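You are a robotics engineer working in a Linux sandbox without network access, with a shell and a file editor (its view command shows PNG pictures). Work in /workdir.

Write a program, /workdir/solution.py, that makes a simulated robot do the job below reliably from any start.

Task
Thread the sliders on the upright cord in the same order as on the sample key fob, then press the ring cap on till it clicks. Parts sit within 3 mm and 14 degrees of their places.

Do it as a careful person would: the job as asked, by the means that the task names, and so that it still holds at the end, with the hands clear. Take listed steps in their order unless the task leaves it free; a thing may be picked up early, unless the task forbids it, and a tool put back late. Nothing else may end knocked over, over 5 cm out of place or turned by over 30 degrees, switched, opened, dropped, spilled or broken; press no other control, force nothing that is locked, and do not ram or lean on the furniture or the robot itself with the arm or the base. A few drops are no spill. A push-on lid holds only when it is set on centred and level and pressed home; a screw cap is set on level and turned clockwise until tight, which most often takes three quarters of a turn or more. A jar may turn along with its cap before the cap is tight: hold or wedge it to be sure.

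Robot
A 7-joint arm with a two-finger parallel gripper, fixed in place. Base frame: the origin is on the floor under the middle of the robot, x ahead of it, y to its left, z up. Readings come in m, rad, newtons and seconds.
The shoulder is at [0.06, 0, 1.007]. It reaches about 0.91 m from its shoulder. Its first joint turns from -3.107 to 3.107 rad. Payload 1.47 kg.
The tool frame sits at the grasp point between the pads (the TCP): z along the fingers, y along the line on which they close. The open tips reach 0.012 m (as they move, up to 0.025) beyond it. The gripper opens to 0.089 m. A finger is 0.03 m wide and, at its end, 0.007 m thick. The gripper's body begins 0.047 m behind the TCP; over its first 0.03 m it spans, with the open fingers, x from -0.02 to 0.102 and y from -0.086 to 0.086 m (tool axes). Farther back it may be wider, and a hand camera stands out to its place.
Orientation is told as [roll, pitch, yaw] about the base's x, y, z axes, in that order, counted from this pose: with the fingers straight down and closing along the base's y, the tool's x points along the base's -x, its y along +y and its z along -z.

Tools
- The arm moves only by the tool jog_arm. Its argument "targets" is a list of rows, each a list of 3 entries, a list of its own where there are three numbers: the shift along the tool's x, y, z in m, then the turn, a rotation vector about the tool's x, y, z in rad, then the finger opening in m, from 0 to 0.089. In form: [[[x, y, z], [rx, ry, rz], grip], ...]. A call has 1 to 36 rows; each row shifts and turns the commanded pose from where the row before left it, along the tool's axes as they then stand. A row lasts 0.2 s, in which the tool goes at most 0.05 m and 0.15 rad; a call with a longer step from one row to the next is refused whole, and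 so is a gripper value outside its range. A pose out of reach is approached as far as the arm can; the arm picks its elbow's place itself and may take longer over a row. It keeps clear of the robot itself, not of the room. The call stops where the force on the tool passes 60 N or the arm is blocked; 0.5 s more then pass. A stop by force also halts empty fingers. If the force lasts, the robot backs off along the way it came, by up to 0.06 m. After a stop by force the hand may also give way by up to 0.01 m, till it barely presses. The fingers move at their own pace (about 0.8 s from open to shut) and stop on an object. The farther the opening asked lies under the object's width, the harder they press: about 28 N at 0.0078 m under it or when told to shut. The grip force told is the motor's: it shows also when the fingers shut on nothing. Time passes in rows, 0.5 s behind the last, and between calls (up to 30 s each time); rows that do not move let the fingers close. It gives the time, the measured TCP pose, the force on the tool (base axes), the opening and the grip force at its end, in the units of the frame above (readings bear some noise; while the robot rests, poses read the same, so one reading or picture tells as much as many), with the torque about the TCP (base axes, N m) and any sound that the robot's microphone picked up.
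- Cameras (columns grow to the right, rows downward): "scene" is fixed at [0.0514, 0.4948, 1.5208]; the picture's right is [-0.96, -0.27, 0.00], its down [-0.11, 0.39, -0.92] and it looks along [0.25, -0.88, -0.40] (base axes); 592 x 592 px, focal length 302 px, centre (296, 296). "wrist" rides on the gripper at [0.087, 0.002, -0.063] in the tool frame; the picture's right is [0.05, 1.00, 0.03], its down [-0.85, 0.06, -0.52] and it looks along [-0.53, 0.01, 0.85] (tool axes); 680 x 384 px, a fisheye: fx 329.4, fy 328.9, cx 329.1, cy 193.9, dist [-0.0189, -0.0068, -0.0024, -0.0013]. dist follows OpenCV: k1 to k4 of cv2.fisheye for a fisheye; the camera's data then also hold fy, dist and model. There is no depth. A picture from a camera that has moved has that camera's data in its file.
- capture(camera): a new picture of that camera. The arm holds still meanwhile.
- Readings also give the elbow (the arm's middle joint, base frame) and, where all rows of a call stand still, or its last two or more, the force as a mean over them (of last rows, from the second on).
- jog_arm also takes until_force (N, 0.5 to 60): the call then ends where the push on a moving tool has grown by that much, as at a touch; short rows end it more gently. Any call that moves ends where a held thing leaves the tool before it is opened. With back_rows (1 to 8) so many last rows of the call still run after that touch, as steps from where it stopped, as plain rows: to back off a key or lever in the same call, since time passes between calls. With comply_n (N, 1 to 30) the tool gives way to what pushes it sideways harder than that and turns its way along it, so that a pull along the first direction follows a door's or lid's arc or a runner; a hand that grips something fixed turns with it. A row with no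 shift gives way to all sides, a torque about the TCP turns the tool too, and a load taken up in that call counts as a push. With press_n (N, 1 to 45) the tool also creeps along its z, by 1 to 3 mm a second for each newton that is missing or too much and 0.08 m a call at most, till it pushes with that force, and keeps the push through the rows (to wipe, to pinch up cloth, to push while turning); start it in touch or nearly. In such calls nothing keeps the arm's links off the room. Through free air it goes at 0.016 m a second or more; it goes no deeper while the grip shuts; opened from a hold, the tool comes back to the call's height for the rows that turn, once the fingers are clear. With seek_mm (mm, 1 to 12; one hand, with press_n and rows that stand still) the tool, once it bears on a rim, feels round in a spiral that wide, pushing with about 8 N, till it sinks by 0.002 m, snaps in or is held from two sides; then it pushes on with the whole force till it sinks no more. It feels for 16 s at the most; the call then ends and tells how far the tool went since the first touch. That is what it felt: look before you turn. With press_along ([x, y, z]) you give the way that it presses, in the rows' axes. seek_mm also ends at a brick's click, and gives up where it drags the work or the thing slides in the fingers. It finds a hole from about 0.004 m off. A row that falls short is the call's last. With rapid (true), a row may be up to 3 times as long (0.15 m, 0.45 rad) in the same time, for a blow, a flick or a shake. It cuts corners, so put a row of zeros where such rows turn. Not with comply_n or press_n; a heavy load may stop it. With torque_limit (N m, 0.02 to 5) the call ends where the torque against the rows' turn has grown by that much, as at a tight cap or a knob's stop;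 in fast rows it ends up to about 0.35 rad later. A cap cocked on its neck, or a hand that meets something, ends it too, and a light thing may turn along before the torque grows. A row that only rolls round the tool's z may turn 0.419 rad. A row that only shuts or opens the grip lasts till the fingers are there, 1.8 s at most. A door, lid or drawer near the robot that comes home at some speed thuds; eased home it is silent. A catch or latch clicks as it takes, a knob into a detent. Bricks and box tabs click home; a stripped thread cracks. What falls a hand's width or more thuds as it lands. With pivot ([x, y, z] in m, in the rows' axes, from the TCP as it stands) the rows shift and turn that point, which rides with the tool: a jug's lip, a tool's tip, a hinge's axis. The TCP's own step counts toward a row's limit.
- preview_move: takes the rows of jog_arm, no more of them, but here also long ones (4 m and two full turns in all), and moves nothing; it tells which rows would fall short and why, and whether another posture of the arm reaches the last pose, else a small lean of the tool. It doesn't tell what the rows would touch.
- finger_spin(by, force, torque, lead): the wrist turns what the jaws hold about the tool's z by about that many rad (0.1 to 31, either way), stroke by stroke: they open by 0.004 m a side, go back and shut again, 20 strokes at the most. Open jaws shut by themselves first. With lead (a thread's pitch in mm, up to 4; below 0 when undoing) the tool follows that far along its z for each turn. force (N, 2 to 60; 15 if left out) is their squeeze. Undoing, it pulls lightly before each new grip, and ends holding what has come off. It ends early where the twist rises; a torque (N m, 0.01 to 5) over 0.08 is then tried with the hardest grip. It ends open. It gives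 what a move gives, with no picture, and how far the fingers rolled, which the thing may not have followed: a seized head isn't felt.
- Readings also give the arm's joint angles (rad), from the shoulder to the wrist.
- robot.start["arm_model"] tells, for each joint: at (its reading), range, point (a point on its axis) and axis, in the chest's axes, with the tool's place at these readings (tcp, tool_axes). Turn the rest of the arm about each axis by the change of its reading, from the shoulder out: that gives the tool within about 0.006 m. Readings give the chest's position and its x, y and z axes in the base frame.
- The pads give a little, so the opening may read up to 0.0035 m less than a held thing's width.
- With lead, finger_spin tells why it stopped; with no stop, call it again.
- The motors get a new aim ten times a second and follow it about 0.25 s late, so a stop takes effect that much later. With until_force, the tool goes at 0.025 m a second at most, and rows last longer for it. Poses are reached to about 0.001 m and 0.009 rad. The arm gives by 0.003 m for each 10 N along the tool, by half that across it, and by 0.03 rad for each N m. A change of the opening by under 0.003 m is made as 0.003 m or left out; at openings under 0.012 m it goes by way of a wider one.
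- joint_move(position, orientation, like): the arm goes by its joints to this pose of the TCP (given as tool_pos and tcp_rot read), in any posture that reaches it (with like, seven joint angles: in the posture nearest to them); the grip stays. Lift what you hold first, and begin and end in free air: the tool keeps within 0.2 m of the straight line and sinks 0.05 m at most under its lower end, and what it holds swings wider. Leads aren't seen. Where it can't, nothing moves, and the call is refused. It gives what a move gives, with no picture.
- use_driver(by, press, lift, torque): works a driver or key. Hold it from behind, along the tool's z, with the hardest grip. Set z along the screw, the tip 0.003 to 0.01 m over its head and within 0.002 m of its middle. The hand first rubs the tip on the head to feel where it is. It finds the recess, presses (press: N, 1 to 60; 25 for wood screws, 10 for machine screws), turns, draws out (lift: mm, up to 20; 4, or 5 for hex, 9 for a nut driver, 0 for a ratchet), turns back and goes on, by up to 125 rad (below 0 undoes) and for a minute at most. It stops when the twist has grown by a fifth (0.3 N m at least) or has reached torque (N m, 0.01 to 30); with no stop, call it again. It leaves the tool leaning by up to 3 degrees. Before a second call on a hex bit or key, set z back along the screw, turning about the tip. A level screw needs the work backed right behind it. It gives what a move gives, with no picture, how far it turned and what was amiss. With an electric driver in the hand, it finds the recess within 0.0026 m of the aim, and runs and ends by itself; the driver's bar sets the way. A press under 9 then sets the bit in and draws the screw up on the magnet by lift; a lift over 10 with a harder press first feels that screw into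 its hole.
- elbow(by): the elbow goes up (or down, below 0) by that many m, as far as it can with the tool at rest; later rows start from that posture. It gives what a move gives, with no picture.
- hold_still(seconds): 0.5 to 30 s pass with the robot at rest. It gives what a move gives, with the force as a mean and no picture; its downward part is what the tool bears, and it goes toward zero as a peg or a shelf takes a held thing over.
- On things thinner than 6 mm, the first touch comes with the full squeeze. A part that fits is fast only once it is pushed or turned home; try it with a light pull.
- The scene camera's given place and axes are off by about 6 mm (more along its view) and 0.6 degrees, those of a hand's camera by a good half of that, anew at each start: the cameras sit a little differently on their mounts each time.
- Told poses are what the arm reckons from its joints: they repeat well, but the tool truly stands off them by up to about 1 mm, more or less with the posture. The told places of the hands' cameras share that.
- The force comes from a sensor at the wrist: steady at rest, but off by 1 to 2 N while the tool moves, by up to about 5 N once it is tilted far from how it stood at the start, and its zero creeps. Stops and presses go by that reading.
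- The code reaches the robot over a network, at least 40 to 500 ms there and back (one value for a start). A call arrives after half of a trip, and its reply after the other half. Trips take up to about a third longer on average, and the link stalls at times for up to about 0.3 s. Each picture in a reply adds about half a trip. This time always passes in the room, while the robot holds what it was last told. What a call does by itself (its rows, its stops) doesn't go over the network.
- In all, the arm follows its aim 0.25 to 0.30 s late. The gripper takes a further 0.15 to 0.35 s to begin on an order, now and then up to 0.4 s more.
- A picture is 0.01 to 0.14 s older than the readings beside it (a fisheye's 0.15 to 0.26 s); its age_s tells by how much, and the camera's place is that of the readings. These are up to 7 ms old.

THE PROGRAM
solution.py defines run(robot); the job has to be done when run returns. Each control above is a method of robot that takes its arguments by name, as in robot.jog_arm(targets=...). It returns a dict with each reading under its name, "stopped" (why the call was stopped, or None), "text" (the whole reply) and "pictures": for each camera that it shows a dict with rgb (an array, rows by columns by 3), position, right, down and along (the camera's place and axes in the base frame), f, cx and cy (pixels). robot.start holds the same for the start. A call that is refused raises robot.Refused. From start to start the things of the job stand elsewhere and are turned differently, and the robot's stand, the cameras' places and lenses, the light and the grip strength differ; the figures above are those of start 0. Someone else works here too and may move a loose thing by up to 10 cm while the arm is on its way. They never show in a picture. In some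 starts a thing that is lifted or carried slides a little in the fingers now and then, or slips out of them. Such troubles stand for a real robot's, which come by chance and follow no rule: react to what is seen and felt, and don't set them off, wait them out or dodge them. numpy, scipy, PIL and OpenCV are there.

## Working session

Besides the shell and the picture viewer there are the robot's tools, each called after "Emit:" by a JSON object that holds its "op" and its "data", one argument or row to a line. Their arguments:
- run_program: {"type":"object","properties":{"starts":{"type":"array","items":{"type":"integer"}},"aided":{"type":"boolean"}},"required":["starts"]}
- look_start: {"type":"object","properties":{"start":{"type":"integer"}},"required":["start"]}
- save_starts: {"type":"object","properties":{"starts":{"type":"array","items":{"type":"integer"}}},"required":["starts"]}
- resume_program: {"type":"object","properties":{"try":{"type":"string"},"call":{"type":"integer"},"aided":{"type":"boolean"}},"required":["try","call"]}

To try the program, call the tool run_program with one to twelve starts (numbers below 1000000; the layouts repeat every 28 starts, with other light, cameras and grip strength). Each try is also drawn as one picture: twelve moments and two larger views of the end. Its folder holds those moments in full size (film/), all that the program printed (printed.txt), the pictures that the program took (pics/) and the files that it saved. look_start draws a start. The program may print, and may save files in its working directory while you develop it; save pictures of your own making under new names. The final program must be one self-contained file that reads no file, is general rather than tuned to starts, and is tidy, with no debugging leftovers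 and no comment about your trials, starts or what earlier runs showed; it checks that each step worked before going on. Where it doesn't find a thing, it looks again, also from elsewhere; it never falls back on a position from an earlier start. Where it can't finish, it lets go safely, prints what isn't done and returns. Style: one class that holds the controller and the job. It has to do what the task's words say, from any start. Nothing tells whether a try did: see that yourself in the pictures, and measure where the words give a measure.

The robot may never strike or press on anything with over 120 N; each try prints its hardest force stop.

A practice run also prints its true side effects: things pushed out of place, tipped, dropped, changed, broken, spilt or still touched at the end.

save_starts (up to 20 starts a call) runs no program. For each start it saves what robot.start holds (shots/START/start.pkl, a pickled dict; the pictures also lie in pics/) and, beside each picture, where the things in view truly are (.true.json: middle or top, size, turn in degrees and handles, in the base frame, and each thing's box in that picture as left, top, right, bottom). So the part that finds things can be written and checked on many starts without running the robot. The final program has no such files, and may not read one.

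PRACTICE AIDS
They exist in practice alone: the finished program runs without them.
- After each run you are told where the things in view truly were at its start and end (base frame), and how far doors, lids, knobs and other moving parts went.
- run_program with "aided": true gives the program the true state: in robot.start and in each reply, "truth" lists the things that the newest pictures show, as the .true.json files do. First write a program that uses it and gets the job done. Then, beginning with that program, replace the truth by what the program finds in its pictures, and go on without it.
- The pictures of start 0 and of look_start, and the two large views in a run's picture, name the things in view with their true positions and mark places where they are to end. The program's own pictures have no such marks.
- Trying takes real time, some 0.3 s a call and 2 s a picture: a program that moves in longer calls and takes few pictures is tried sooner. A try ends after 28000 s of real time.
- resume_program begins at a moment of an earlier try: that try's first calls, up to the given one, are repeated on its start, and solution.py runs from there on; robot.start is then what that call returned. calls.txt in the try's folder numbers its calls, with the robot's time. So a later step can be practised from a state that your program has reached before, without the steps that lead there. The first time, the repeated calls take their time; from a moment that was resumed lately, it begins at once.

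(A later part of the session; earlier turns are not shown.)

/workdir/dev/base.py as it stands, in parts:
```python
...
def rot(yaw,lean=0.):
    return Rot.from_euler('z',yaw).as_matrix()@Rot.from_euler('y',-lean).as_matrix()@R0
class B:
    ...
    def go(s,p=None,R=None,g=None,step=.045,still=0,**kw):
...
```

View /workdir/dev/a.png

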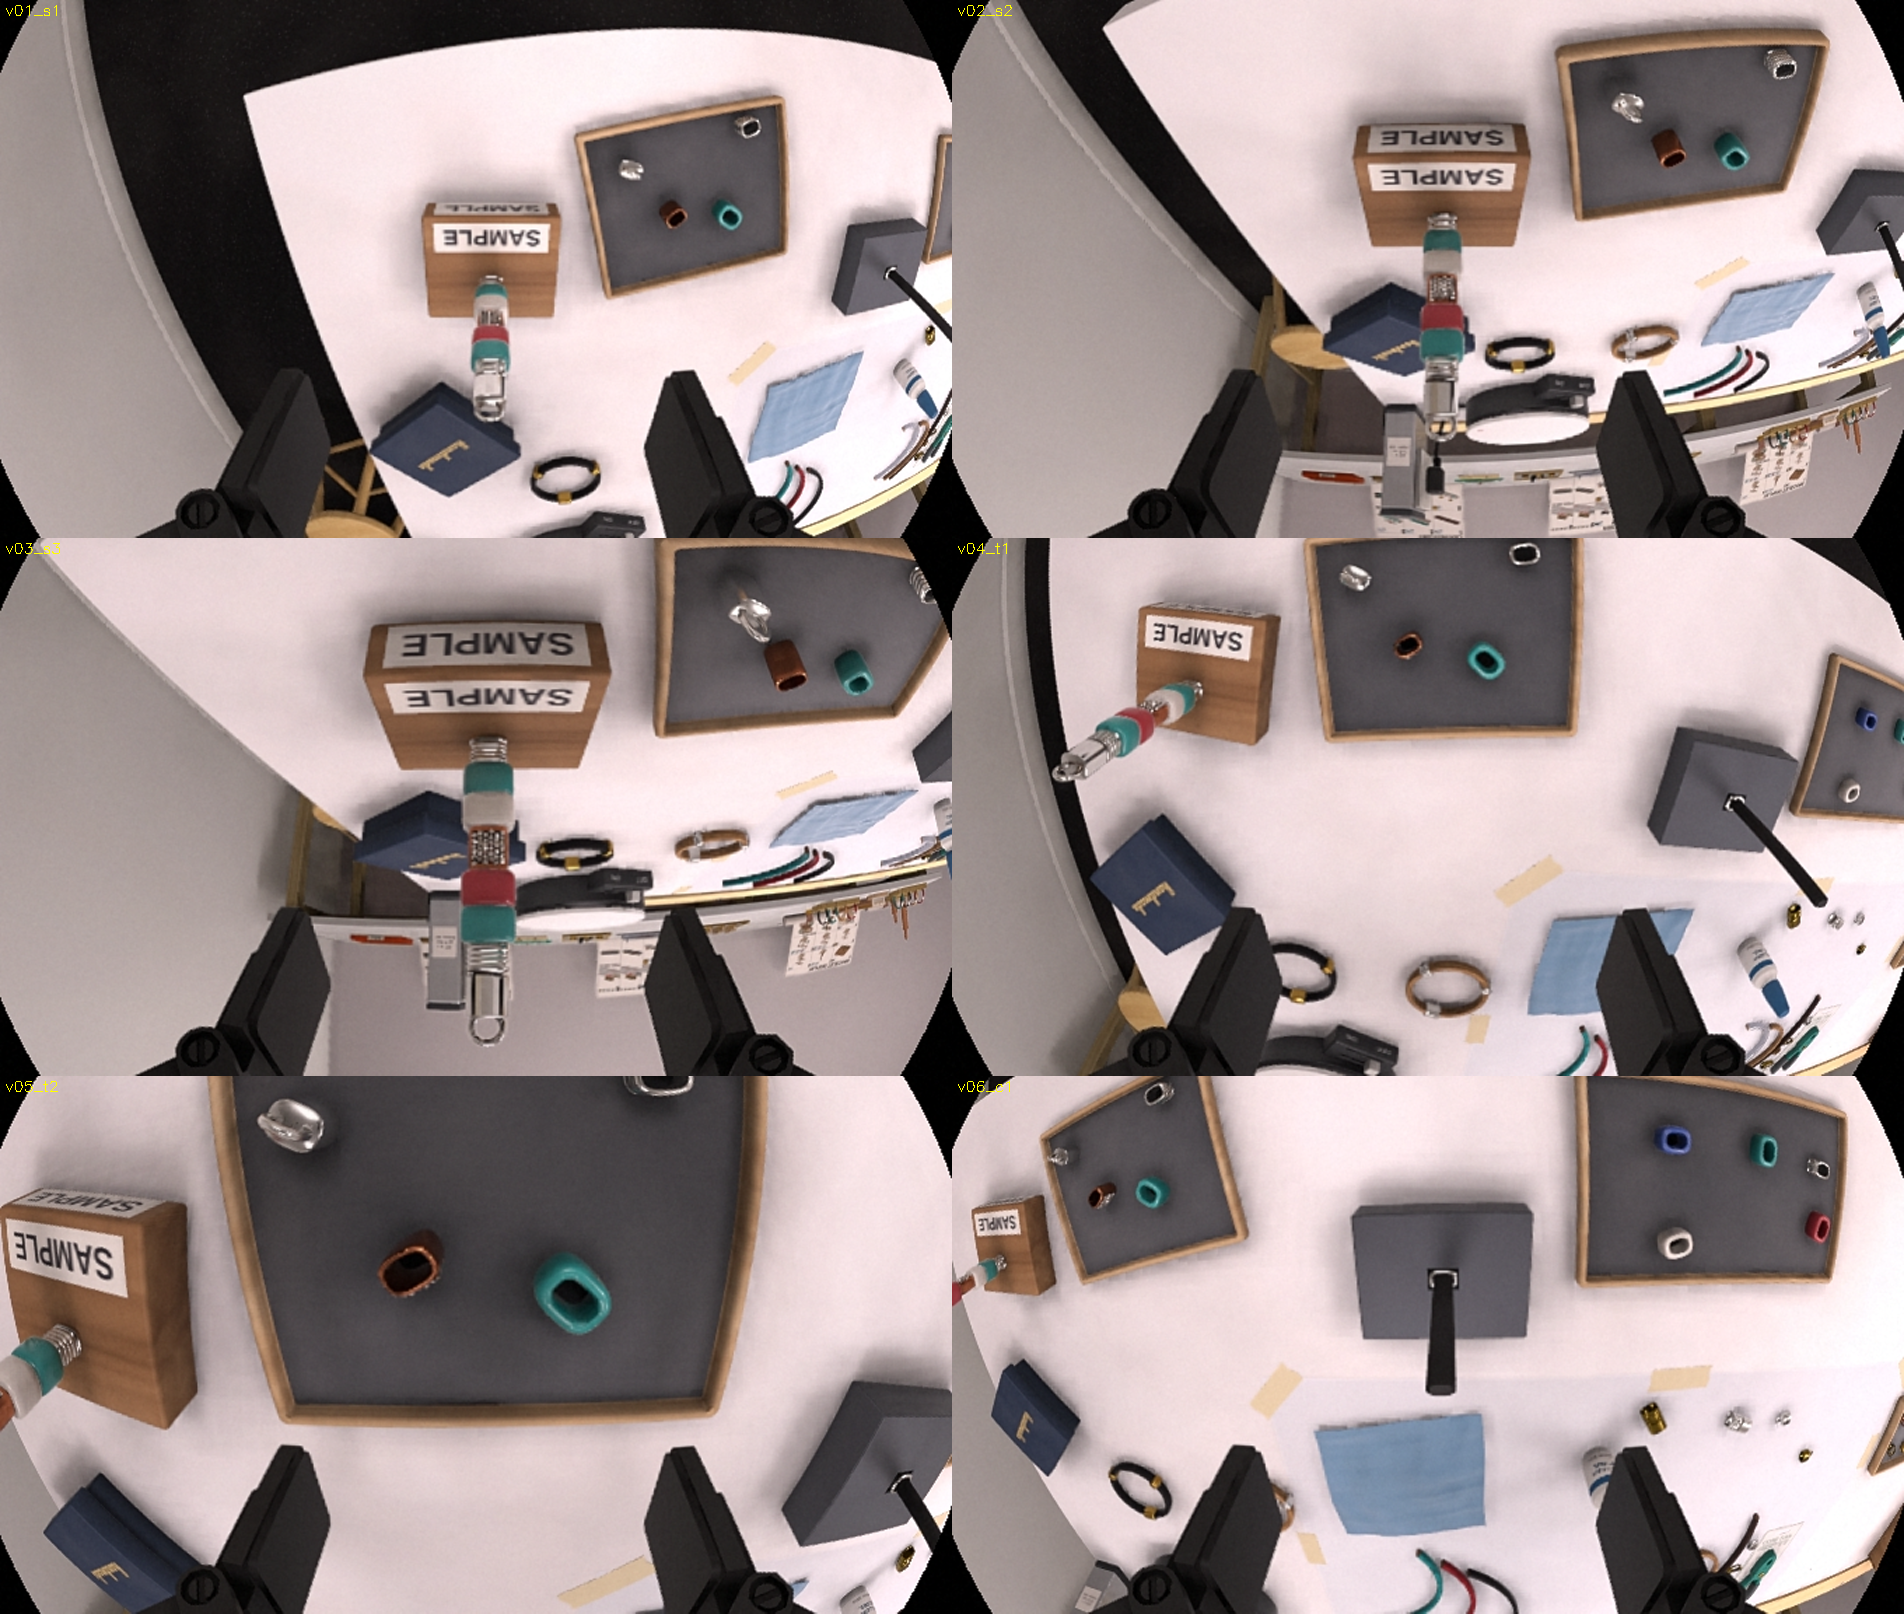

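View /workdir/dev/b.png

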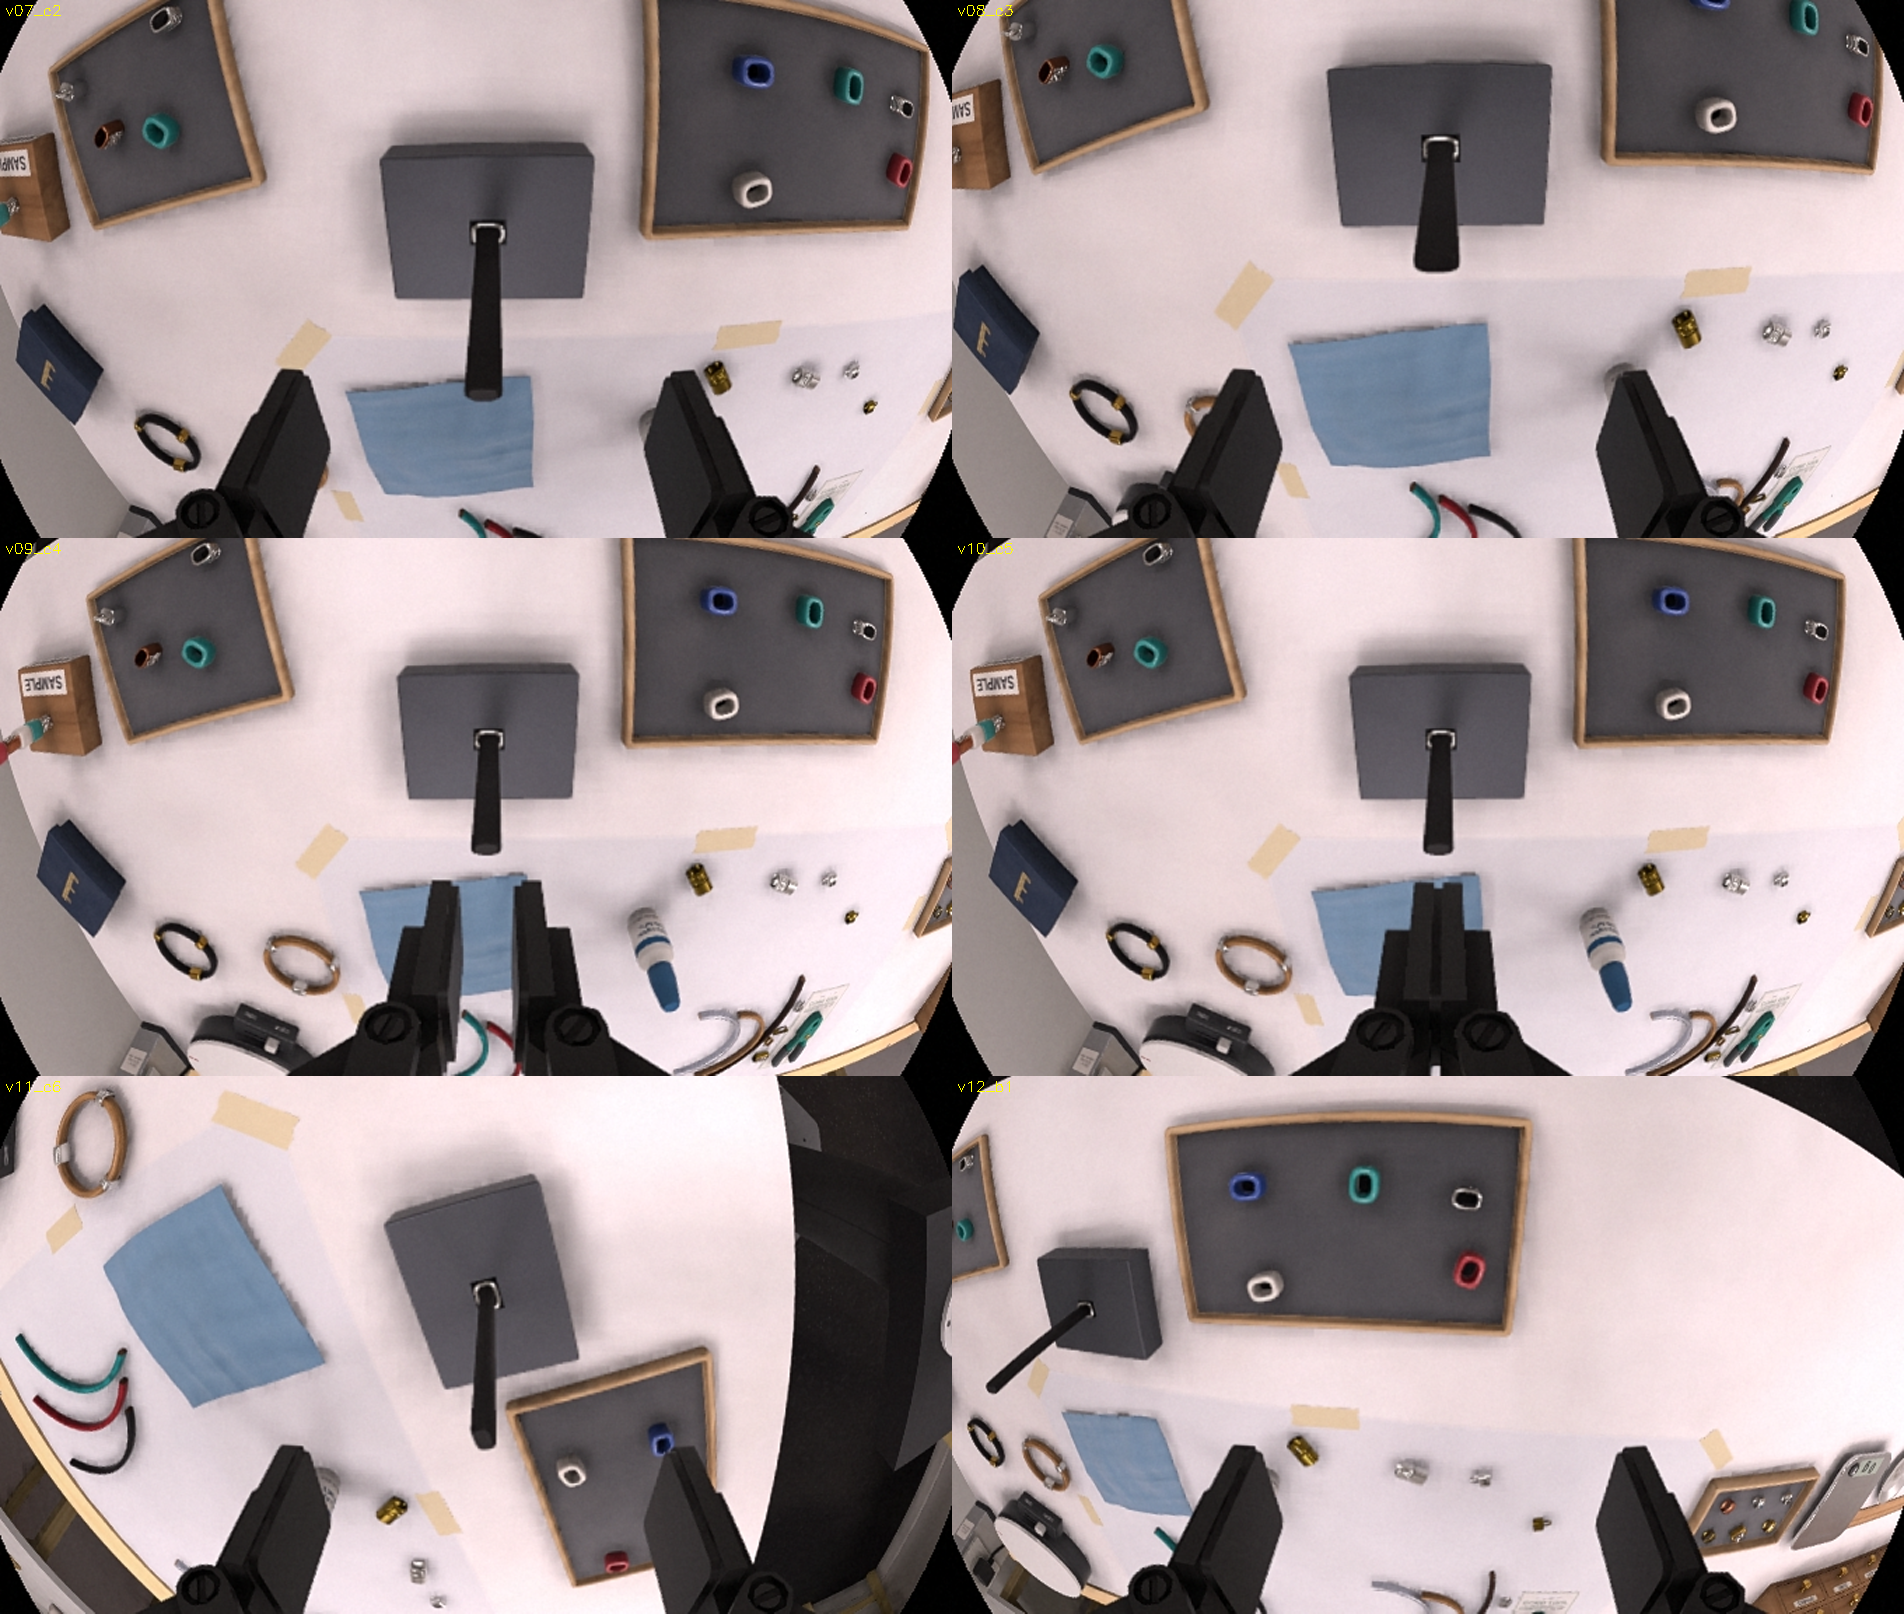

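```bash
cd /workdir; cat > /tmp/z.py <<'E'
import pickle,cv2,numpy as np
R='runs/004_start14/'
def c(f,x,y,r=40,g=1):
    im=pickle.load(open(R+f+'.pkl','rb'))['pictures']['wrist']['rgb'][:,:,::-1]
    im=cv2.getRectSubPix(im.copy(),(2*r,2*r),(x-.5,y-.5))
    im=(255*(im/255.)**g).astype(np.uint8)
    return cv2.resize(im,(380,380),interpolation=cv2.INTER_CUBIC)
ims=[c('v03_s3',349,170),c('v03_s3',349,235),c('v03_s3',349,325),c('v03_s3',548,75),
c('v05_t2',208,38),c('v05_t2',293,134),c('v05_t2',409,155),c('v13_b2',387,160,30),
c('v07_c2',346,270,25,.5),c('v08_c3',348,106,25,.6),c('v08_c3',346,180,25,.5),c('v11_c6',346,255,25,.5)]
cv2.imwrite('dev/a.png',np.vstack([np.hstack(ims[i:i+4]) for i in (0,4,8)]))
E
python3 /tmp/z.py; pip list 2>/dev/null | head -50; which gcc g++
```

```text
which: no gcc in (/usr/local/sbin:/usr/local/bin:/usr/sbin:/usr/bin:/sbin:/bin)
which: no g++ in (/usr/local/sbin:/usr/local/bin:/usr/sbin:/usr/bin:/sbin:/bin)
```

View /workdir/dev/a.png

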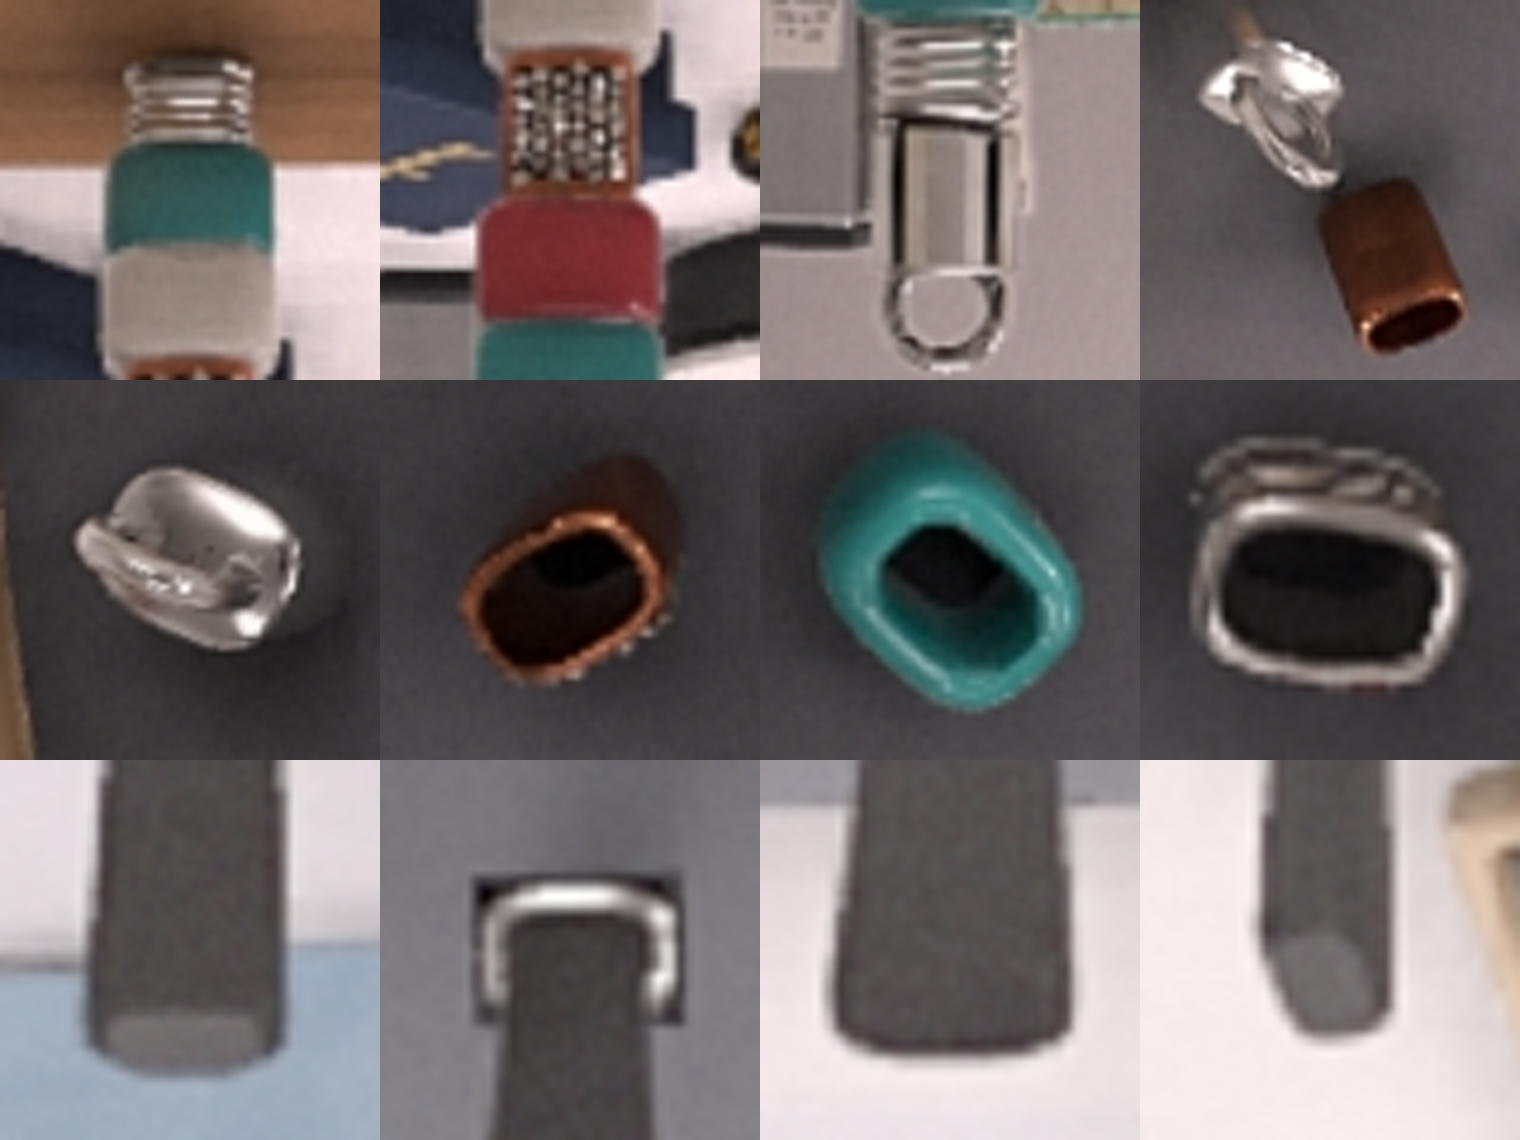

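Emit:
{"op": "save_starts", "data": {
  "starts": [28,29,30,34,36,37,56,62,64,65,92,93]
}}

```text
shots/28: start.pkl, pics/000_scene.true.json, pics/000_wrist.true.json
shots/29: start.pkl, pics/000_scene.true.json, pics/000_wrist.true.json
shots/30: start.pkl, pics/000_scene.true.json, pics/000_wrist.true.json
shots/34: start.pkl, pics/000_scene.true.json, pics/000_wrist.true.json
shots/36: start.pkl, pics/000_scene.true.json, pics/000_wrist.true.json
shots/37: start.pkl, pics/000_scene.true.json, pics/000_wrist.true.json
shots/56: start.pkl, pics/000_scene.true.json, pics/000_wrist.true.json
shots/62: start.pkl, pics/000_scene.true.json, pics/000_wrist.true.json
shots/64: start.pkl, pics/000_scene.true.json, pics/000_wrist.true.json
shots/65: start.pkl, pics/000_scene.true.json, pics/000_wrist.true.json
shots/92: start.pkl, pics/000_scene.true.json, pics/000_wrist.true.json
shots/93: start.pkl, pics/000_scene.true.json, pics/000_wrist.true.json
```

```bash
cd /workdir; cat > /tmp/reach.py <<'E'
import pickle, json, numpy as np, os
for s in sorted(map(int,os.listdir('shots')),key=lambda s:(s%28,s)):
    d=pickle.load(open(f'shots/{s}/start.pkl','rb'))
    T={}
    for c in('scene','wrist'):
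        for t in json.load(open(f'shots/{s}/pics/000_{c}.true.json'))['things']:
            T[(t['name'],tuple(t['centre']))]=t
    r=lambda t:round(float(np.hypot(t['centre'][0]-.06,t['centre'][1])),3)
    P=sorted([r(t) for t in T.values() if 'slider' in t['name'] or t['name']=='ring cap'])
    C=[(r(t),t['centre'][:2],t['foot_top_z'][1],round(t['yaw']+90-np.degrees(np.arctan2(t['centre'][1],t['centre'][0]-.06)))) for t in T.values() if 'cord' in t['name']]
    w=d['pictures']['wrist']
    print(s,P[0],P[-3:],C, np.round(w['position']-d['tool_pos'],3), np.round(w['along'],2),d['tool_pos'])
E
python3 /tmp/reach.py
```

```text
0 0.53 [0.648, 0.664, 0.691] [(0.652, [0.661, -0.252], 0.921, 22)] [-0.087  0.002  0.063] [ 0.52  0.01 -0.85] [0.3844, -0.3658, 1.1584]
28 0.53 [0.63, 0.648, 0.664] [] [-0.092 -0.002  0.066] [ 0.57 -0.   -0.82] [0.3245, -0.2087, 1.1637]
56 0.53 [0.648, 0.664, 0.691] [] [-0.091 -0.005  0.067] [ 0.53  0.04 -0.85] [0.3124, -0.0705, 1.1694]
1 0.49 [0.58, 0.61, 0.642] [(0.583, [0.614, -0.182], 0.911, 12)] [-0.09   0.     0.064] [ 0.48 -0.06 -0.87] [0.3886, 0.0482, 1.1358]
29 0.49 [0.58, 0.61, 0.642] [(0.583, [0.614, -0.182], 0.911, 12)] [-0.09  -0.001  0.062] [ 0.51 -0.02 -0.86] [0.3768, -0.107, 1.1079]
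2 0.567 [0.684, 0.696, 0.712] [(0.681, [0.684, -0.273], 0.931, 26)] [-0.085 -0.001  0.065] [ 0.54 -0.03 -0.84] [0.3957, -0.1976, 1.1924]
30 0.548 [0.684, 0.696, 0.712] [] [-0.093  0.004  0.065] [ 0.51 -0.04 -0.86] [0.4219, -0.0517, 1.1645]
3 0.55 [0.664, 0.693, 0.738] [(0.669, [0.672, -0.271], 0.925, 20)] [-0.096  0.001  0.068] [ 0.58 -0.05 -0.81] [0.3525, -0.2999, 1.155]
4 0.476 [0.686, 0.7, 0.723] [(0.637, [0.627, -0.291], 0.936, 24)] [-0.084 -0.003  0.063] [ 0.48 -0.02 -0.88] [0.3717, -0.1216, 1.1175]
5 0.53 [0.61, 0.641, 0.646] [(0.604, [0.657, -0.09], 0.919, 14)] [-0.086  0.005  0.063] [ 0.47  0.03 -0.88] [0.3575, -0.2934, 1.0868]
6 0.478 [0.653, 0.679, 0.702] [(0.604, [0.572, 0.321], 0.92, 15)] [-0.085 -0.005  0.064] [ 0.58  0.04 -0.81] [0.3943, 0.0807, 1.1604]
34 0.478 [0.653, 0.679, 0.702] [(0.604, [0.572, 0.321], 0.92, 15)] [-0.09   0.004  0.063] [ 0.48 -0.06 -0.87] [0.366, 0.1388, 1.1067]
62 0.482 [0.541, 0.546, 0.679] [] [-0.092  0.     0.068] [ 0.5  -0.04 -0.87] [0.13, 0.3831, 1.1682]
7 0.561 [0.639, 0.641, 0.69] [(0.672, [0.728, -0.075], 0.92, 11)] [-0.091  0.004  0.067] [ 0.58 -0.02 -0.82] [0.3893, 0.0449, 1.1221]
8 0.619 [0.666, 0.701, 0.714] [(0.7, [0.758, -0.057], 0.906, 10)] [-0.087  0.002  0.063] [ 0.45  0.06 -0.89] [0.4446, -0.0691, 1.1082]
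36 0.619 [0.662, 0.666, 0.701] [(0.7, [0.758, -0.057], 0.906, 10)] [-0.091 -0.004  0.064] [ 0.58 -0.02 -0.81] [0.4021, -0.0196, 1.0786]
64 0.619 [0.666, 0.701, 0.714] [] [-0.093  0.006  0.065] [ 0.54 -0.   -0.84] [0.4528, -0.2581, 1.1372]
92 0.619 [0.661, 0.666, 0.7] [] [-0.087 -0.002  0.067] [ 0.53  0.02 -0.85] [0.3911, 0.007, 1.1289]
9 0.464 [0.693, 0.726, 0.756] [] [-0.093  0.005  0.064] [ 0.49  0.02 -0.87] [0.4061, 0.0269, 1.1263]
37 0.464 [0.693, 0.726, 0.756] [(0.623, [0.624, -0.265], 0.934, 25)] [-0.089 -0.005  0.064] [ 0.58 -0.07 -0.81] [0.3047, -0.2918, 1.1551]
65 0.464 [0.693, 0.726, 0.756] [(0.623, [0.624, -0.265], 0.934, 25)] [-0.089 -0.002  0.068] [ 0.52 -0.04 -0.85] [0.3945, -0.0178, 1.1148]
93 0.464 [0.693, 0.726, 0.756] [] [-0.087  0.006  0.068] [ 0.47 -0.   -0.88] [0.3848, 0.0745, 1.1917]
10 0.53 [0.665, 0.687, 0.704] [(0.611, [0.667, -0.073], 0.923, 14)] [-0.091 -0.003  0.063] [ 0.52  0.01 -0.86] [0.4542, 0.0885, 1.1508]
11 0.476 [0.663, 0.682, 0.711] [] [-0.094 -0.004  0.067] [ 0.49  0.02 -0.87] [0.2458, -0.4061, 1.1793]
12 0.452 [0.561, 0.573, 0.601] [(0.557, [0.562, -0.241], 0.924, 22)] [-0.09   0.002  0.067] [ 0.46 -0.04 -0.89] [0.409, -0.0219, 1.1869]
13 0.486 [0.624, 0.695, 0.713] [] [-0.09   0.005  0.065] [ 0.51 -0.05 -0.86] [0.3656, 0.1409, 1.1036]
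14 0.439 [0.577, 0.594, 0.599] [(0.549, [0.56, -0.227], 0.939, 17)] [-0.087  0.005  0.066] [ 0.48 -0.05 -0.88] [0.2874, -0.4432, 1.0957]
15 0.585 [0.658, 0.68, 0.71] [] [-0.09  -0.003  0.066] [ 0.49 -0.03 -0.87] [0.3412, 0.1924, 1.1574]
16 0.487 [0.551, 0.552, 0.575] [] [-0.085  0.003  0.064] [ 0.48 -0.03 -0.88] [0.1965, -0.366, 1.1193]
17 0.515 [0.683, 0.727, 0.74] [] [-0.092  0.002  0.066] [ 0.57  0.07 -0.82] [0.3908, 0.0282, 1.1789]
18 0.472 [0.546, 0.685, 0.709] [(0.619, [0.615, -0.273], 0.927, 27)] [-0.084  0.003  0.063] [ 0.48  0.02 -0.88] [0.3411, -0.342, 1.1862]
19 0.476 [0.652, 0.667, 0.709] [(0.63, [0.649, -0.223], 0.922, 21)] [-0.092 -0.001  0.067] [ 0.46  0.03 -0.89] [0.3532, -0.1406, 1.1761]
20 0.436 [0.559, 0.603, 0.63] [(0.591, [0.58, -0.28], 0.932, 25)] [-0.089 -0.002  0.062] [ 0.46  0.06 -0.88] [0.3309, -0.2111, 1.1651]
21 0.449 [0.561, 0.584, 0.584] [(0.544, [0.584, -0.147], 0.925, 14)] [-0.085 -0.005  0.064] [ 0.55 -0.04 -0.83] [0.3848, -0.2417, 1.158]
22 0.624 [0.687, 0.699, 0.719] [] [-0.09   0.006  0.068] [ 0.54  0.   -0.84] [0.2944, 0.1269, 1.19]
23 0.399 [0.634, 0.649, 0.66] [] [-0.092  0.002  0.067] [ 0.56 -0.06 -0.82] [0.3637, -0.0583, 1.1792]
24 0.47 [0.633, 0.642, 0.669] [(0.621, [0.634, -0.238], 0.926, 22)] [-0.087 -0.006  0.065] [ 0.52 -0.02 -0.85] [0.4119, -0.1426, 1.1]
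25 0.488 [0.635, 0.636, 0.671] [(0.621, [0.632, -0.242], 0.926, 18)] [-0.092 -0.001  0.067] [ 0.46  0.02 -0.89] [0.3815, -0.0882, 1.0919]
26 0.409 [0.597, 0.629, 0.641] [(0.559, [0.552, -0.265], 0.912, 22)] [-0.087  0.003  0.063] [ 0.59 -0.   -0.81] [0.274, -0.3649, 1.105]
27 0.44 [0.581, 0.606, 0.614] [] [-0.091  0.002  0.064] [ 0.47  0.01 -0.88] [0.3312, 0.2092, 1.1214]
```

```bash
cd /workdir; cat dev/base.py > solution.py; cat >> solution.py <<'E'
def run(robot):
    b=B(robot)
    C=np.array([0.56,-0.227,0.99])
    def J(): print('   J',b.d['joint angles'],b.d['elbow'])
    b.go([0.5,-0.25,1.05],rot(1.45));J()
    b.go(C);J()
    d=robot.hold_still(seconds=1); print(d['text'])
    for ax in range(3):
        for sg in (1,1,1,1,-1,-1,-1,-1):
            p=b.p.copy();p[ax]+=sg*.0002
            b.go(p)
    J()
    print('converge')
    for T in (C+[.03,.01,0],C,C+[0,-.05,.02],C):
        b.go(T)
        for i in range(4):
            b.go(b.p+T-b.mp); print('     ',np.round((b.mp-T)*1e3,2))
    print('descend')
    for i in range(5):
        b.go(b.p-[0,0,.003],until_force=3)
    print(b.d['text'])
    b.go(C,rot(3.0));J()
    b.go(C,rot(4.6));J()
    print(robot.preview_move(targets=[[[0,0.2,0],[0,0,0],0.05]])['text'])
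    print(robot.elbow(by=0.2)['text'])
E
```

```text
(no output)
```

Emit:
{"op": "run_program", "data": {
  "starts": [9]
}}

```text
start 9: the program ran to its end; ended at 73 s after 56 calls; force stops 0; side effects: none; picture: runs/006_start9/film.png
truly, at the start (base frame, m): silver grooved slider middle [0.522, -0.039, 0.813], turned 16.0 degrees; teal ceramic slider middle [0.626, -0.4, 0.814], turned -137.0 degrees; white ceramic slider middle [0.592, -0.09, 0.814], turned 140.0 degrees; copper crystal slider middle [0.658, -0.462, 0.816], turned -99.0 degrees; red ceramic slider middle [0.537, -0.102, 0.814], turned 105.0 degrees; teal ceramic slider middle [0.588, 0.014, 0.814], turned -32.0 degrees; silver grooved slider middle [0.571, -0.447, 0.813], turned -177.0 degrees; ring cap middle [0.599, -0.486, 0.82], turned -25.0 degrees; bead tray middle [0.574, -0.065, 0.808], turned -66.0 degrees; blue ceramic slider middle [0.57, -0.122, 0.814], turned -66.0 degrees
truly, at the end (base frame, m): silver grooved slider middle [0.522, -0.039, 0.813], turned 16.0 degrees; teal ceramic slider middle [0.626, -0.4, 0.814], turned -137.0 degrees; white ceramic slider middle [0.592, -0.09, 0.814], turned 140.0 degrees; copper crystal slider middle [0.658, -0.462, 0.816], turned -99.0 degrees; red ceramic slider middle [0.537, -0.102, 0.814], turned 105.0 degrees; teal ceramic slider middle [0.588, 0.014, 0.814], turned -32.0 degrees; silver grooved slider middle [0.571, -0.447, 0.813], turned -177.0 degrees; ring cap middle [0.599, -0.486, 0.82], turned -25.0 degrees; upright leather cord middle [0.624, -0.265, 0.873], turned -90.0 degrees; blue ceramic slider middle [0.57, -0.122, 0.814], turned -66.0 degrees; bead tray middle [0.574, -0.065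, 0.808], turned -66.0 degrees; glue cap middle [0.807, -0.192, 0.874], turned -81.0 degrees; findings tray middle [0.615, -0.441, 0.808], turned -72.0 degrees; bronze ribbed magnetic clasp half middle [0.735, -0.076, 0.809], turned -106.0 degrees; glue bottle middle [0.807, -0.192, 0.845], turned -81.0 degrees; bronze plain magnetic clasp half middle [0.738, -0.064, 0.809], turned -111.0 degrees
4 -0.003  -0.003 ] F [0.1, -0.1, 0.0] w 0.0888 0.0 t 55.5 None
      [ 0.  -0.2  0.7]
go [ 0.5596 -0.2266  0.9894] err mm [-0.5 -0.3  0. ] rot [-0.0001 -0.001  -0.003 ] F [0.1, -0.4, 0.2] w 0.0888 0.1 t 56.7 None
      [-0.9  0.1 -0.6]
go [ 0.5605 -0.2267  0.99  ] err mm [0.4 0.  1.1] rot [-0.0004 -0.003  -0.003 ] F [-0.3, -0.1, 0.0] w 0.0888 0.0 t 57.9 None
      [0.9 0.3 1.1]
descend
go [ 0.5605 -0.2267  0.987 ] err mm [0.3 0.1 0.2] rot [-0.0001 -0.001  -0.003 ] F [0.0, -0.1, 0.0] w 0.0888 0.1 t 59.0 None
go [ 0.5605 -0.2267  0.984 ] err mm [ 0.2 -0.1 -0. ] rot [-0.0001 -0.001  -0.003 ] F [0.1, 0.0, 0.0] w 0.0888 0.0 t 60.1 None
go [ 0.5605 -0.2267  0.981 ] err mm [0.1 0.  0.1] rot [-0.0004 -0.003  -0.003 ] F [-0.1, 0.0, -0.1] w 0.0888 0.0 t 61.3 None
go [ 0.5605 -0.2267  0.978 ] err mm [ 0.2 -0.1  0.1] rot [-0.0001 -0.001  -0.003 ] F [-0.1, 0.0, 0.2] w 0.0888 0.1 t 62.4 None
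go [ 0.5605 -0.2267  0.975 ] err mm [-0.  -0.1 -0.3] rot [-0.0001 -0.001  -0.003 ] F [-0.2, 0.1, 0.3] w 0.0888 0.1 t 63.6 None
t: 63.6
tool_pos: [0.5605, -0.2268, 0.9747]
tcp_rot: [-0.001, 0.0, 1.447]
force: [-0.2, 0.1, 0.3]
ft_torque: [-0.02, -0.03, 0.0]
gripper_width: 0.0888
finger_force: 0.1
joint angles: [-1.241, 0.417, 0.981, 1.679, -0.363, 1.241, 1.515]
elbow: [0.148, -0.1231, 1.263]
joints allow a turn about the tool's z of: [1.571, -5.061]
chest position: [0.0001, 0.0002, 1.0069]
chest axes: [[1.0, 0.0, 0.0], [0.0, 1.0, 0.0], [0.0, 0.0, 1.0]]
go [ 0.56  -0.227  0.99 ] err mm [ 0.7 -0.2 -0.1] rot [-0.0007 -0.0049 -0.    ] F [0.2, -0.3, -0.1] w 0.0888 0.0 t 66.9 None
   J [-1.412, 0.588, 1.286, 1.628, -0.574, 1.36, 0.094] [0.1369, -0.165, 1.243]
go [ 0.56  -0.227  0.99 ] err mm [ 0.7  0.3 -0.4] rot [-0.0043 -0.0025  0.0042] F [-0.1, 0.1, 0.0] w 0.0888 0.1 t 70.3 None
   J [-1.463, 0.817, 1.513, 1.604, -0.822, 1.503, -1.368] [0.1352, -0.2089, 1.2048]
would fall short: row 1 (row 1: the arm is stretched; short by 0.061 m and 0.0 rad; no clear posture reaches the last pose from here; it does with the tool turned by [-0.052, -0.524, 0.0] rad about the base axes)
t: 72.6
tool_pos: [0.5605, -0.2269, 0.9896]
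tcp_rot: [0.0, -0.003, -1.683]
force: [0.1, 0.2, 0.1]
ft_torque: [-0.02, 0.02, 0.0]
gripper_width: 0.0888
finger_force: 0.1
joint angles: [-1.154, 0.363, 0.867, 1.649, -0.291, 1.262, -1.688]
elbow: [0.1519, -0.108, 1.2689]
out of reach, approached as far as the arm can: row 1
chest position: [0.0001, 0.0002, 1.0069]
chest axes: [[1.0, 0.0, 0.0], [0.0, 1.0, 0.0], [0.0, 0.0, 1.0]]
```

```bash
cd /workdir; cat $(ls -d runs/* | tail -1)/printed.txt | sed 's/ w 0.08.*//' | grep -v chest
```

```text
go [ 0.5  -0.25  1.05] err mm [0.9 1.3 0.4] rot [-0.0004 -0.003   0.002 ] F [0.2, 0.4, 0.5]
   J [-1.442, 0.157, 1.005, 1.695, -0.134, 1.363, 1.276] [0.113, -0.067, 1.2919]
go [ 0.56  -0.227  0.99 ] err mm [-0.3 -0.8  0.6] rot [ 0.     0.    -0.005] F [-0.1, -0.2, -0.3]
   J [-1.237, 0.405, 0.981, 1.642, -0.349, 1.281, 1.503] [0.1479, -0.1198, 1.265]
t: 6.2
tool_pos: [0.5599, -0.2273, 0.9899]
tcp_rot: [-0.002, 0.0, 1.447]
force: [0.0, -0.1, -0.1]
mean force: [0.06, 0.01, 0.03]
ft_torque: [0.02, 0.0, 0.0]
gripper_width: 0.0888
finger_force: 0.0
joint angles: [-1.241, 0.401, 0.983, 1.649, -0.347, 1.276, 1.501]
elbow: [0.147, -0.1191, 1.265]
go [ 0.5602 -0.227   0.99  ] err mm [-0.3 -0.2 -0.1] rot [-0.0002 -0.002  -0.003 ] F [0.2, 0.0, -0.1]
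go [ 0.5604 -0.227   0.99  ] err mm [-0.5 -0.3 -0.1] rot [-0.0002 -0.002  -0.003 ] F [-0.1, 0.1, 0.0]
go [ 0.5606 -0.227   0.99  ] err mm [ 0.1 -0.8 -0.1] rot [-0.0002 -0.002  -0.003 ] F [0.0, 0.0, 0.1]
go [ 0.5608 -0.227   0.99  ] err mm [-0.2 -0.8  0. ] rot [-0.0002 -0.002  -0.003 ] F [0.0, 0.1, -0.1]
go [ 0.5606 -0.227   0.99  ] err mm [ 0.  -0.8  0. ] rot [-0.0002 -0.002  -0.003 ] F [0.0, 0.2, 0.0]
go [ 0.5604 -0.227   0.99  ] err mm [ 0.2 -0.8  0. ] rot [-0.0002 -0.002  -0.003 ] F [0.1, 0.3, -0.1]
go [ 0.5602 -0.227   0.99  ] err mm [ 0.4 -0.8  0. ] rot [-0.0002 -0.002  -0.003 ] F [0.1, 0.3, -0.1]
go [ 0.56  -0.227  0.99 ] err mm [-0.3 -0.1 -0.1] rot [-0.0002 -0.002  -0.003 ] F [0.0, 0.1, -0.1]
go [ 0.56   -0.2268  0.99  ] err mm [-0.2 -0.4 -0.2] rot [-0.0002 -0.002  -0.003 ] F [0.2, 0.2, 0.0]
go [ 0.56   -0.2266  0.99  ] err mm [-0.2 -0.6 -0.1] rot [-0.0002 -0.002  -0.003 ] F [0.0, 0.1, 0.2]
go [ 0.56   -0.2264  0.99  ] err mm [ 0.2  0.  -0.1] rot [-0.0002 -0.002  -0.003 ] F [-0.1, 0.0, 0.0]
go [ 0.56   -0.2262  0.99  ] err mm [ 0.2 -0.2 -0.1] rot [-0.0002 -0.002  -0.003 ] F [0.1, -0.1, -0.3]
go [ 0.56   -0.2264  0.99  ] err mm [ 0.2  0.  -0.1] rot [-0.0002 -0.002  -0.003 ] F [0.1, 0.1, -0.1]
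go [ 0.56   -0.2266  0.99  ] err mm [ 0.1  0.2 -0.2] rot [-0.0002 -0.002  -0.003 ] F [-0.1, -0.1, 0.0]
go [ 0.56   -0.2268  0.99  ] err mm [ 0.2  0.4 -0.1] rot [-0.0002 -0.002  -0.003 ] F [0.0, 0.0, -0.3]
go [ 0.56  -0.227  0.99 ] err mm [-0.2 -0.2  0. ] rot [-0.0002 -0.002  -0.003 ] F [0.1, 0.0, -0.1]
go [ 0.56   -0.227   0.9902] err mm [-0.1 -0.1 -0.2] rot [-0.0002 -0.002  -0.003 ] F [0.2, 0.0, -0.1]
go [ 0.56   -0.227   0.9904] err mm [-0.2 -0.2  0.7] rot [-0.0005 -0.004  -0.003 ] F [0.1, 0.2, -0.1]
go [ 0.56   -0.227   0.9906] err mm [-0.2 -0.2  0.3] rot [-0.0002 -0.002  -0.003 ] F [0.2, 0.1, -0.1]
go [ 0.56   -0.227   0.9908] err mm [-0.2 -0.2  0.1] rot [-0.0002 -0.002  -0.003 ] F [0.2, 0.2, 0.0]
go [ 0.56   -0.227   0.9906] err mm [-0.2 -0.2  0.3] rot [-0.0002 -0.002  -0.003 ] F [0.2, 0.3, -0.2]
go [ 0.56   -0.227   0.9904] err mm [-0.2 -0.2  0.5] rot [-0.0002 -0.002  -0.003 ] F [0.1, 0.0, -0.1]
go [ 0.56   -0.227   0.9902] err mm [-0.2 -0.2  0.7] rot [-0.0002 -0.002  -0.003 ] F [-0.1, 0.4, 0.0]
go [ 0.56  -0.227  0.99 ] err mm [-0.4 -0.3 -0.1] rot [-0.0002 -0.002  -0.003 ] F [0.0, 0.0, 0.0]
   J [-1.239, 0.401, 0.981, 1.649, -0.346, 1.276, 1.501] [0.147, -0.119, 1.265]
converge
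go [ 0.59  -0.217  0.99 ] err mm [ 0.4 -0.1 -0.4] rot [-0.0002 -0.002  -0.003 ] F [-0.2, 0.6, 0.0]
go [ 0.5896 -0.2169  0.9904] err mm [ 0.5 -0.3  0.7] rot [-0.0002 -0.002  -0.003 ] F [0.0, 0.2, 0.3]
      [ 0.1 -0.2  1.1]
go [ 0.5895 -0.2167  0.9893] err mm [ 0.6 -0.2  0.6] rot [-0.0002 -0.002  -0.003 ] F [-0.1, 0.1, 0.1]
      [ 0.1  0.1 -0.1]
go [ 0.5894 -0.2168  0.9894] err mm [ 0.7 -0.1  0.6] rot [-0.0002 -0.002  -0.003 ] F [-0.2, 0.2, 0.1]
      [0.1 0.1 0. ]
go [ 0.5893 -0.2169  0.9894] err mm [ 0.8 -0.   0.6] rot [-0.0002 -0.002  -0.003 ] F [-0.4, 0.0, 0.1]
      [0.1 0.1 0. ]
go [ 0.56  -0.227  0.99 ] err mm [ 0.  -0.5 -0.5] rot [-0.0005 -0.004  -0.003 ] F [-0.1, 0.0, 0.2]
go [ 0.56   -0.2265  0.9905] err mm [ 0.  -0.5  0.1] rot [-0.0002 -0.002  -0.003 ] F [0.1, 0.3, 0.3]
      [0.  0.  0.6]
go [ 0.56   -0.2265  0.9899] err mm [-0.4 -0.1  0.7] rot [-0.0002 -0.002  -0.003 ] F [0.0, -0.2, 0.0]
      [-0.4  0.4  0.6]
go [ 0.5604 -0.2269  0.9893] err mm [ 0.1 -0.3  0.2] rot [-0.0002 -0.002  -0.003 ] F [0.2, 0.2, 0.2]
      [ 0.5 -0.2 -0.5]
go [ 0.5599 -0.2267  0.9898] err mm [-0.3  0.2 -0.3] rot [-0.0002 -0.002  -0.003 ] F [0.0, 0.2, -0.1]
      [-0.4  0.5 -0.5]
go [ 0.56  -0.277  1.01 ] err mm [ 0.2 -0.2  0.3] rot [ 0.0015 -0.0042 -0.001 ] F [0.3, 0.4, 0.0]
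go [ 0.5598 -0.2768  1.0097] err mm [-0.  -0.5  0.3] rot [-0.0002 -0.002  -0.003 ] F [-0.2, 0.2, 0.1]
      [-0.2 -0.3  0. ]
go [ 0.56   -0.2765  1.0097] err mm [-0.2 -0.8  0.3] rot [-0.0002 -0.002  -0.003 ] F [0.1, 0.3, 0.2]
      [-0.2 -0.3  0. ]
go [ 0.5602 -0.2762  1.0097] err mm [ 0.3 -0.5  0.2] rot [-0.0002 -0.002  -0.003 ] F [-0.1, 0.3, -0.1]
      [ 0.5  0.3 -0.1]
go [ 0.5597 -0.2765  1.0098] err mm [ 0.4 -0.7  0.1] rot [-0.0002 -0.002  -0.003 ] F [-0.2, 0.4, 0.2]
      [ 0.1 -0.2 -0.1]
go [ 0.56  -0.227  0.99 ] err mm [-0.3 -0.5  0.4] rot [-0.0024 -0.0027 -0.005 ] F [0.1, -0.3, 0.2]
go [ 0.5603 -0.2265  0.9896] err mm [ 0.4 -0.2 -0.1] rot [-0.0001 -0.001  -0.003 ] F [0.0, -0.3, 0.3]
      [ 0.7  0.3 -0.5]
go [ 0.5596 -0.2268  0.9901] err mm [ 0.4 -0.4  0.6] rot [-0.0004 -0.003  -0.003 ] F [0.1, -0.1, 0.0]
      [ 0.  -0.2  0.7]
go [ 0.5596 -0.2266  0.9894] err mm [-0.5 -0.3  0. ] rot [-0.0001 -0.001  -0.003 ] F [0.1, -0.4, 0.2]
      [-0.9  0.1 -0.6]
go [ 0.5605 -0.2267  0.99  ] err mm [0.4 0.  1.1] rot [-0.0004 -0.003  -0.003 ] F [-0.3, -0.1, 0.0]
      [0.9 0.3 1.1]
descend
go [ 0.5605 -0.2267  0.987 ] err mm [0.3 0.1 0.2] rot [-0.0001 -0.001  -0.003 ] F [0.0, -0.1, 0.0]
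go [ 0.5605 -0.2267  0.984 ] err mm [ 0.2 -0.1 -0. ] rot [-0.0001 -0.001  -0.003 ] F [0.1, 0.0, 0.0]
go [ 0.5605 -0.2267  0.981 ] err mm [0.1 0.  0.1] rot [-0.0004 -0.003  -0.003 ] F [-0.1, 0.0, -0.1]
go [ 0.5605 -0.2267  0.978 ] err mm [ 0.2 -0.1  0.1] rot [-0.0001 -0.001  -0.003 ] F [-0.1, 0.0, 0.2]
go [ 0.5605 -0.2267  0.975 ] err mm [-0.  -0.1 -0.3] rot [-0.0001 -0.001  -0.003 ] F [-0.2, 0.1, 0.3]
t: 63.6
tool_pos: [0.5605, -0.2268, 0.9747]
tcp_rot: [-0.001, 0.0, 1.447]
force: [-0.2, 0.1, 0.3]
ft_torque: [-0.02, -0.03, 0.0]
gripper_width: 0.0888
finger_force: 0.1
joint angles: [-1.241, 0.417, 0.981, 1.679, -0.363, 1.241, 1.515]
elbow: [0.148, -0.1231, 1.263]
joints allow a turn about the tool's z of: [1.571, -5.061]
go [ 0.56  -0.227  0.99 ] err mm [ 0.7 -0.2 -0.1] rot [-0.0007 -0.0049 -0.    ] F [0.2, -0.3, -0.1]
   J [-1.412, 0.588, 1.286, 1.628, -0.574, 1.36, 0.094] [0.1369, -0.165, 1.243]
go [ 0.56  -0.227  0.99 ] err mm [ 0.7  0.3 -0.4] rot [-0.0043 -0.0025  0.0042] F [-0.1, 0.1, 0.0]
   J [-1.463, 0.817, 1.513, 1.604, -0.822, 1.503, -1.368] [0.1352, -0.2089, 1.2048]
would fall short: row 1 (row 1: the arm is stretched; short by 0.061 m and 0.0 rad; no clear posture reaches the last pose from here; it does with the tool turned by [-0.052, -0.524, 0.0] rad about the base axes)
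t: 72.6
tool_pos: [0.5605, -0.2269, 0.9896]
tcp_rot: [0.0, -0.003, -1.683]
force: [0.1, 0.2, 0.1]
ft_torque: [-0.02, 0.02, 0.0]
gripper_width: 0.0888
finger_force: 0.1
joint angles: [-1.154, 0.363, 0.867, 1.649, -0.291, 1.262, -1.688]
elbow: [0.1519, -0.108, 1.2689]
out of reach, approached as far as the arm can: row 1
```

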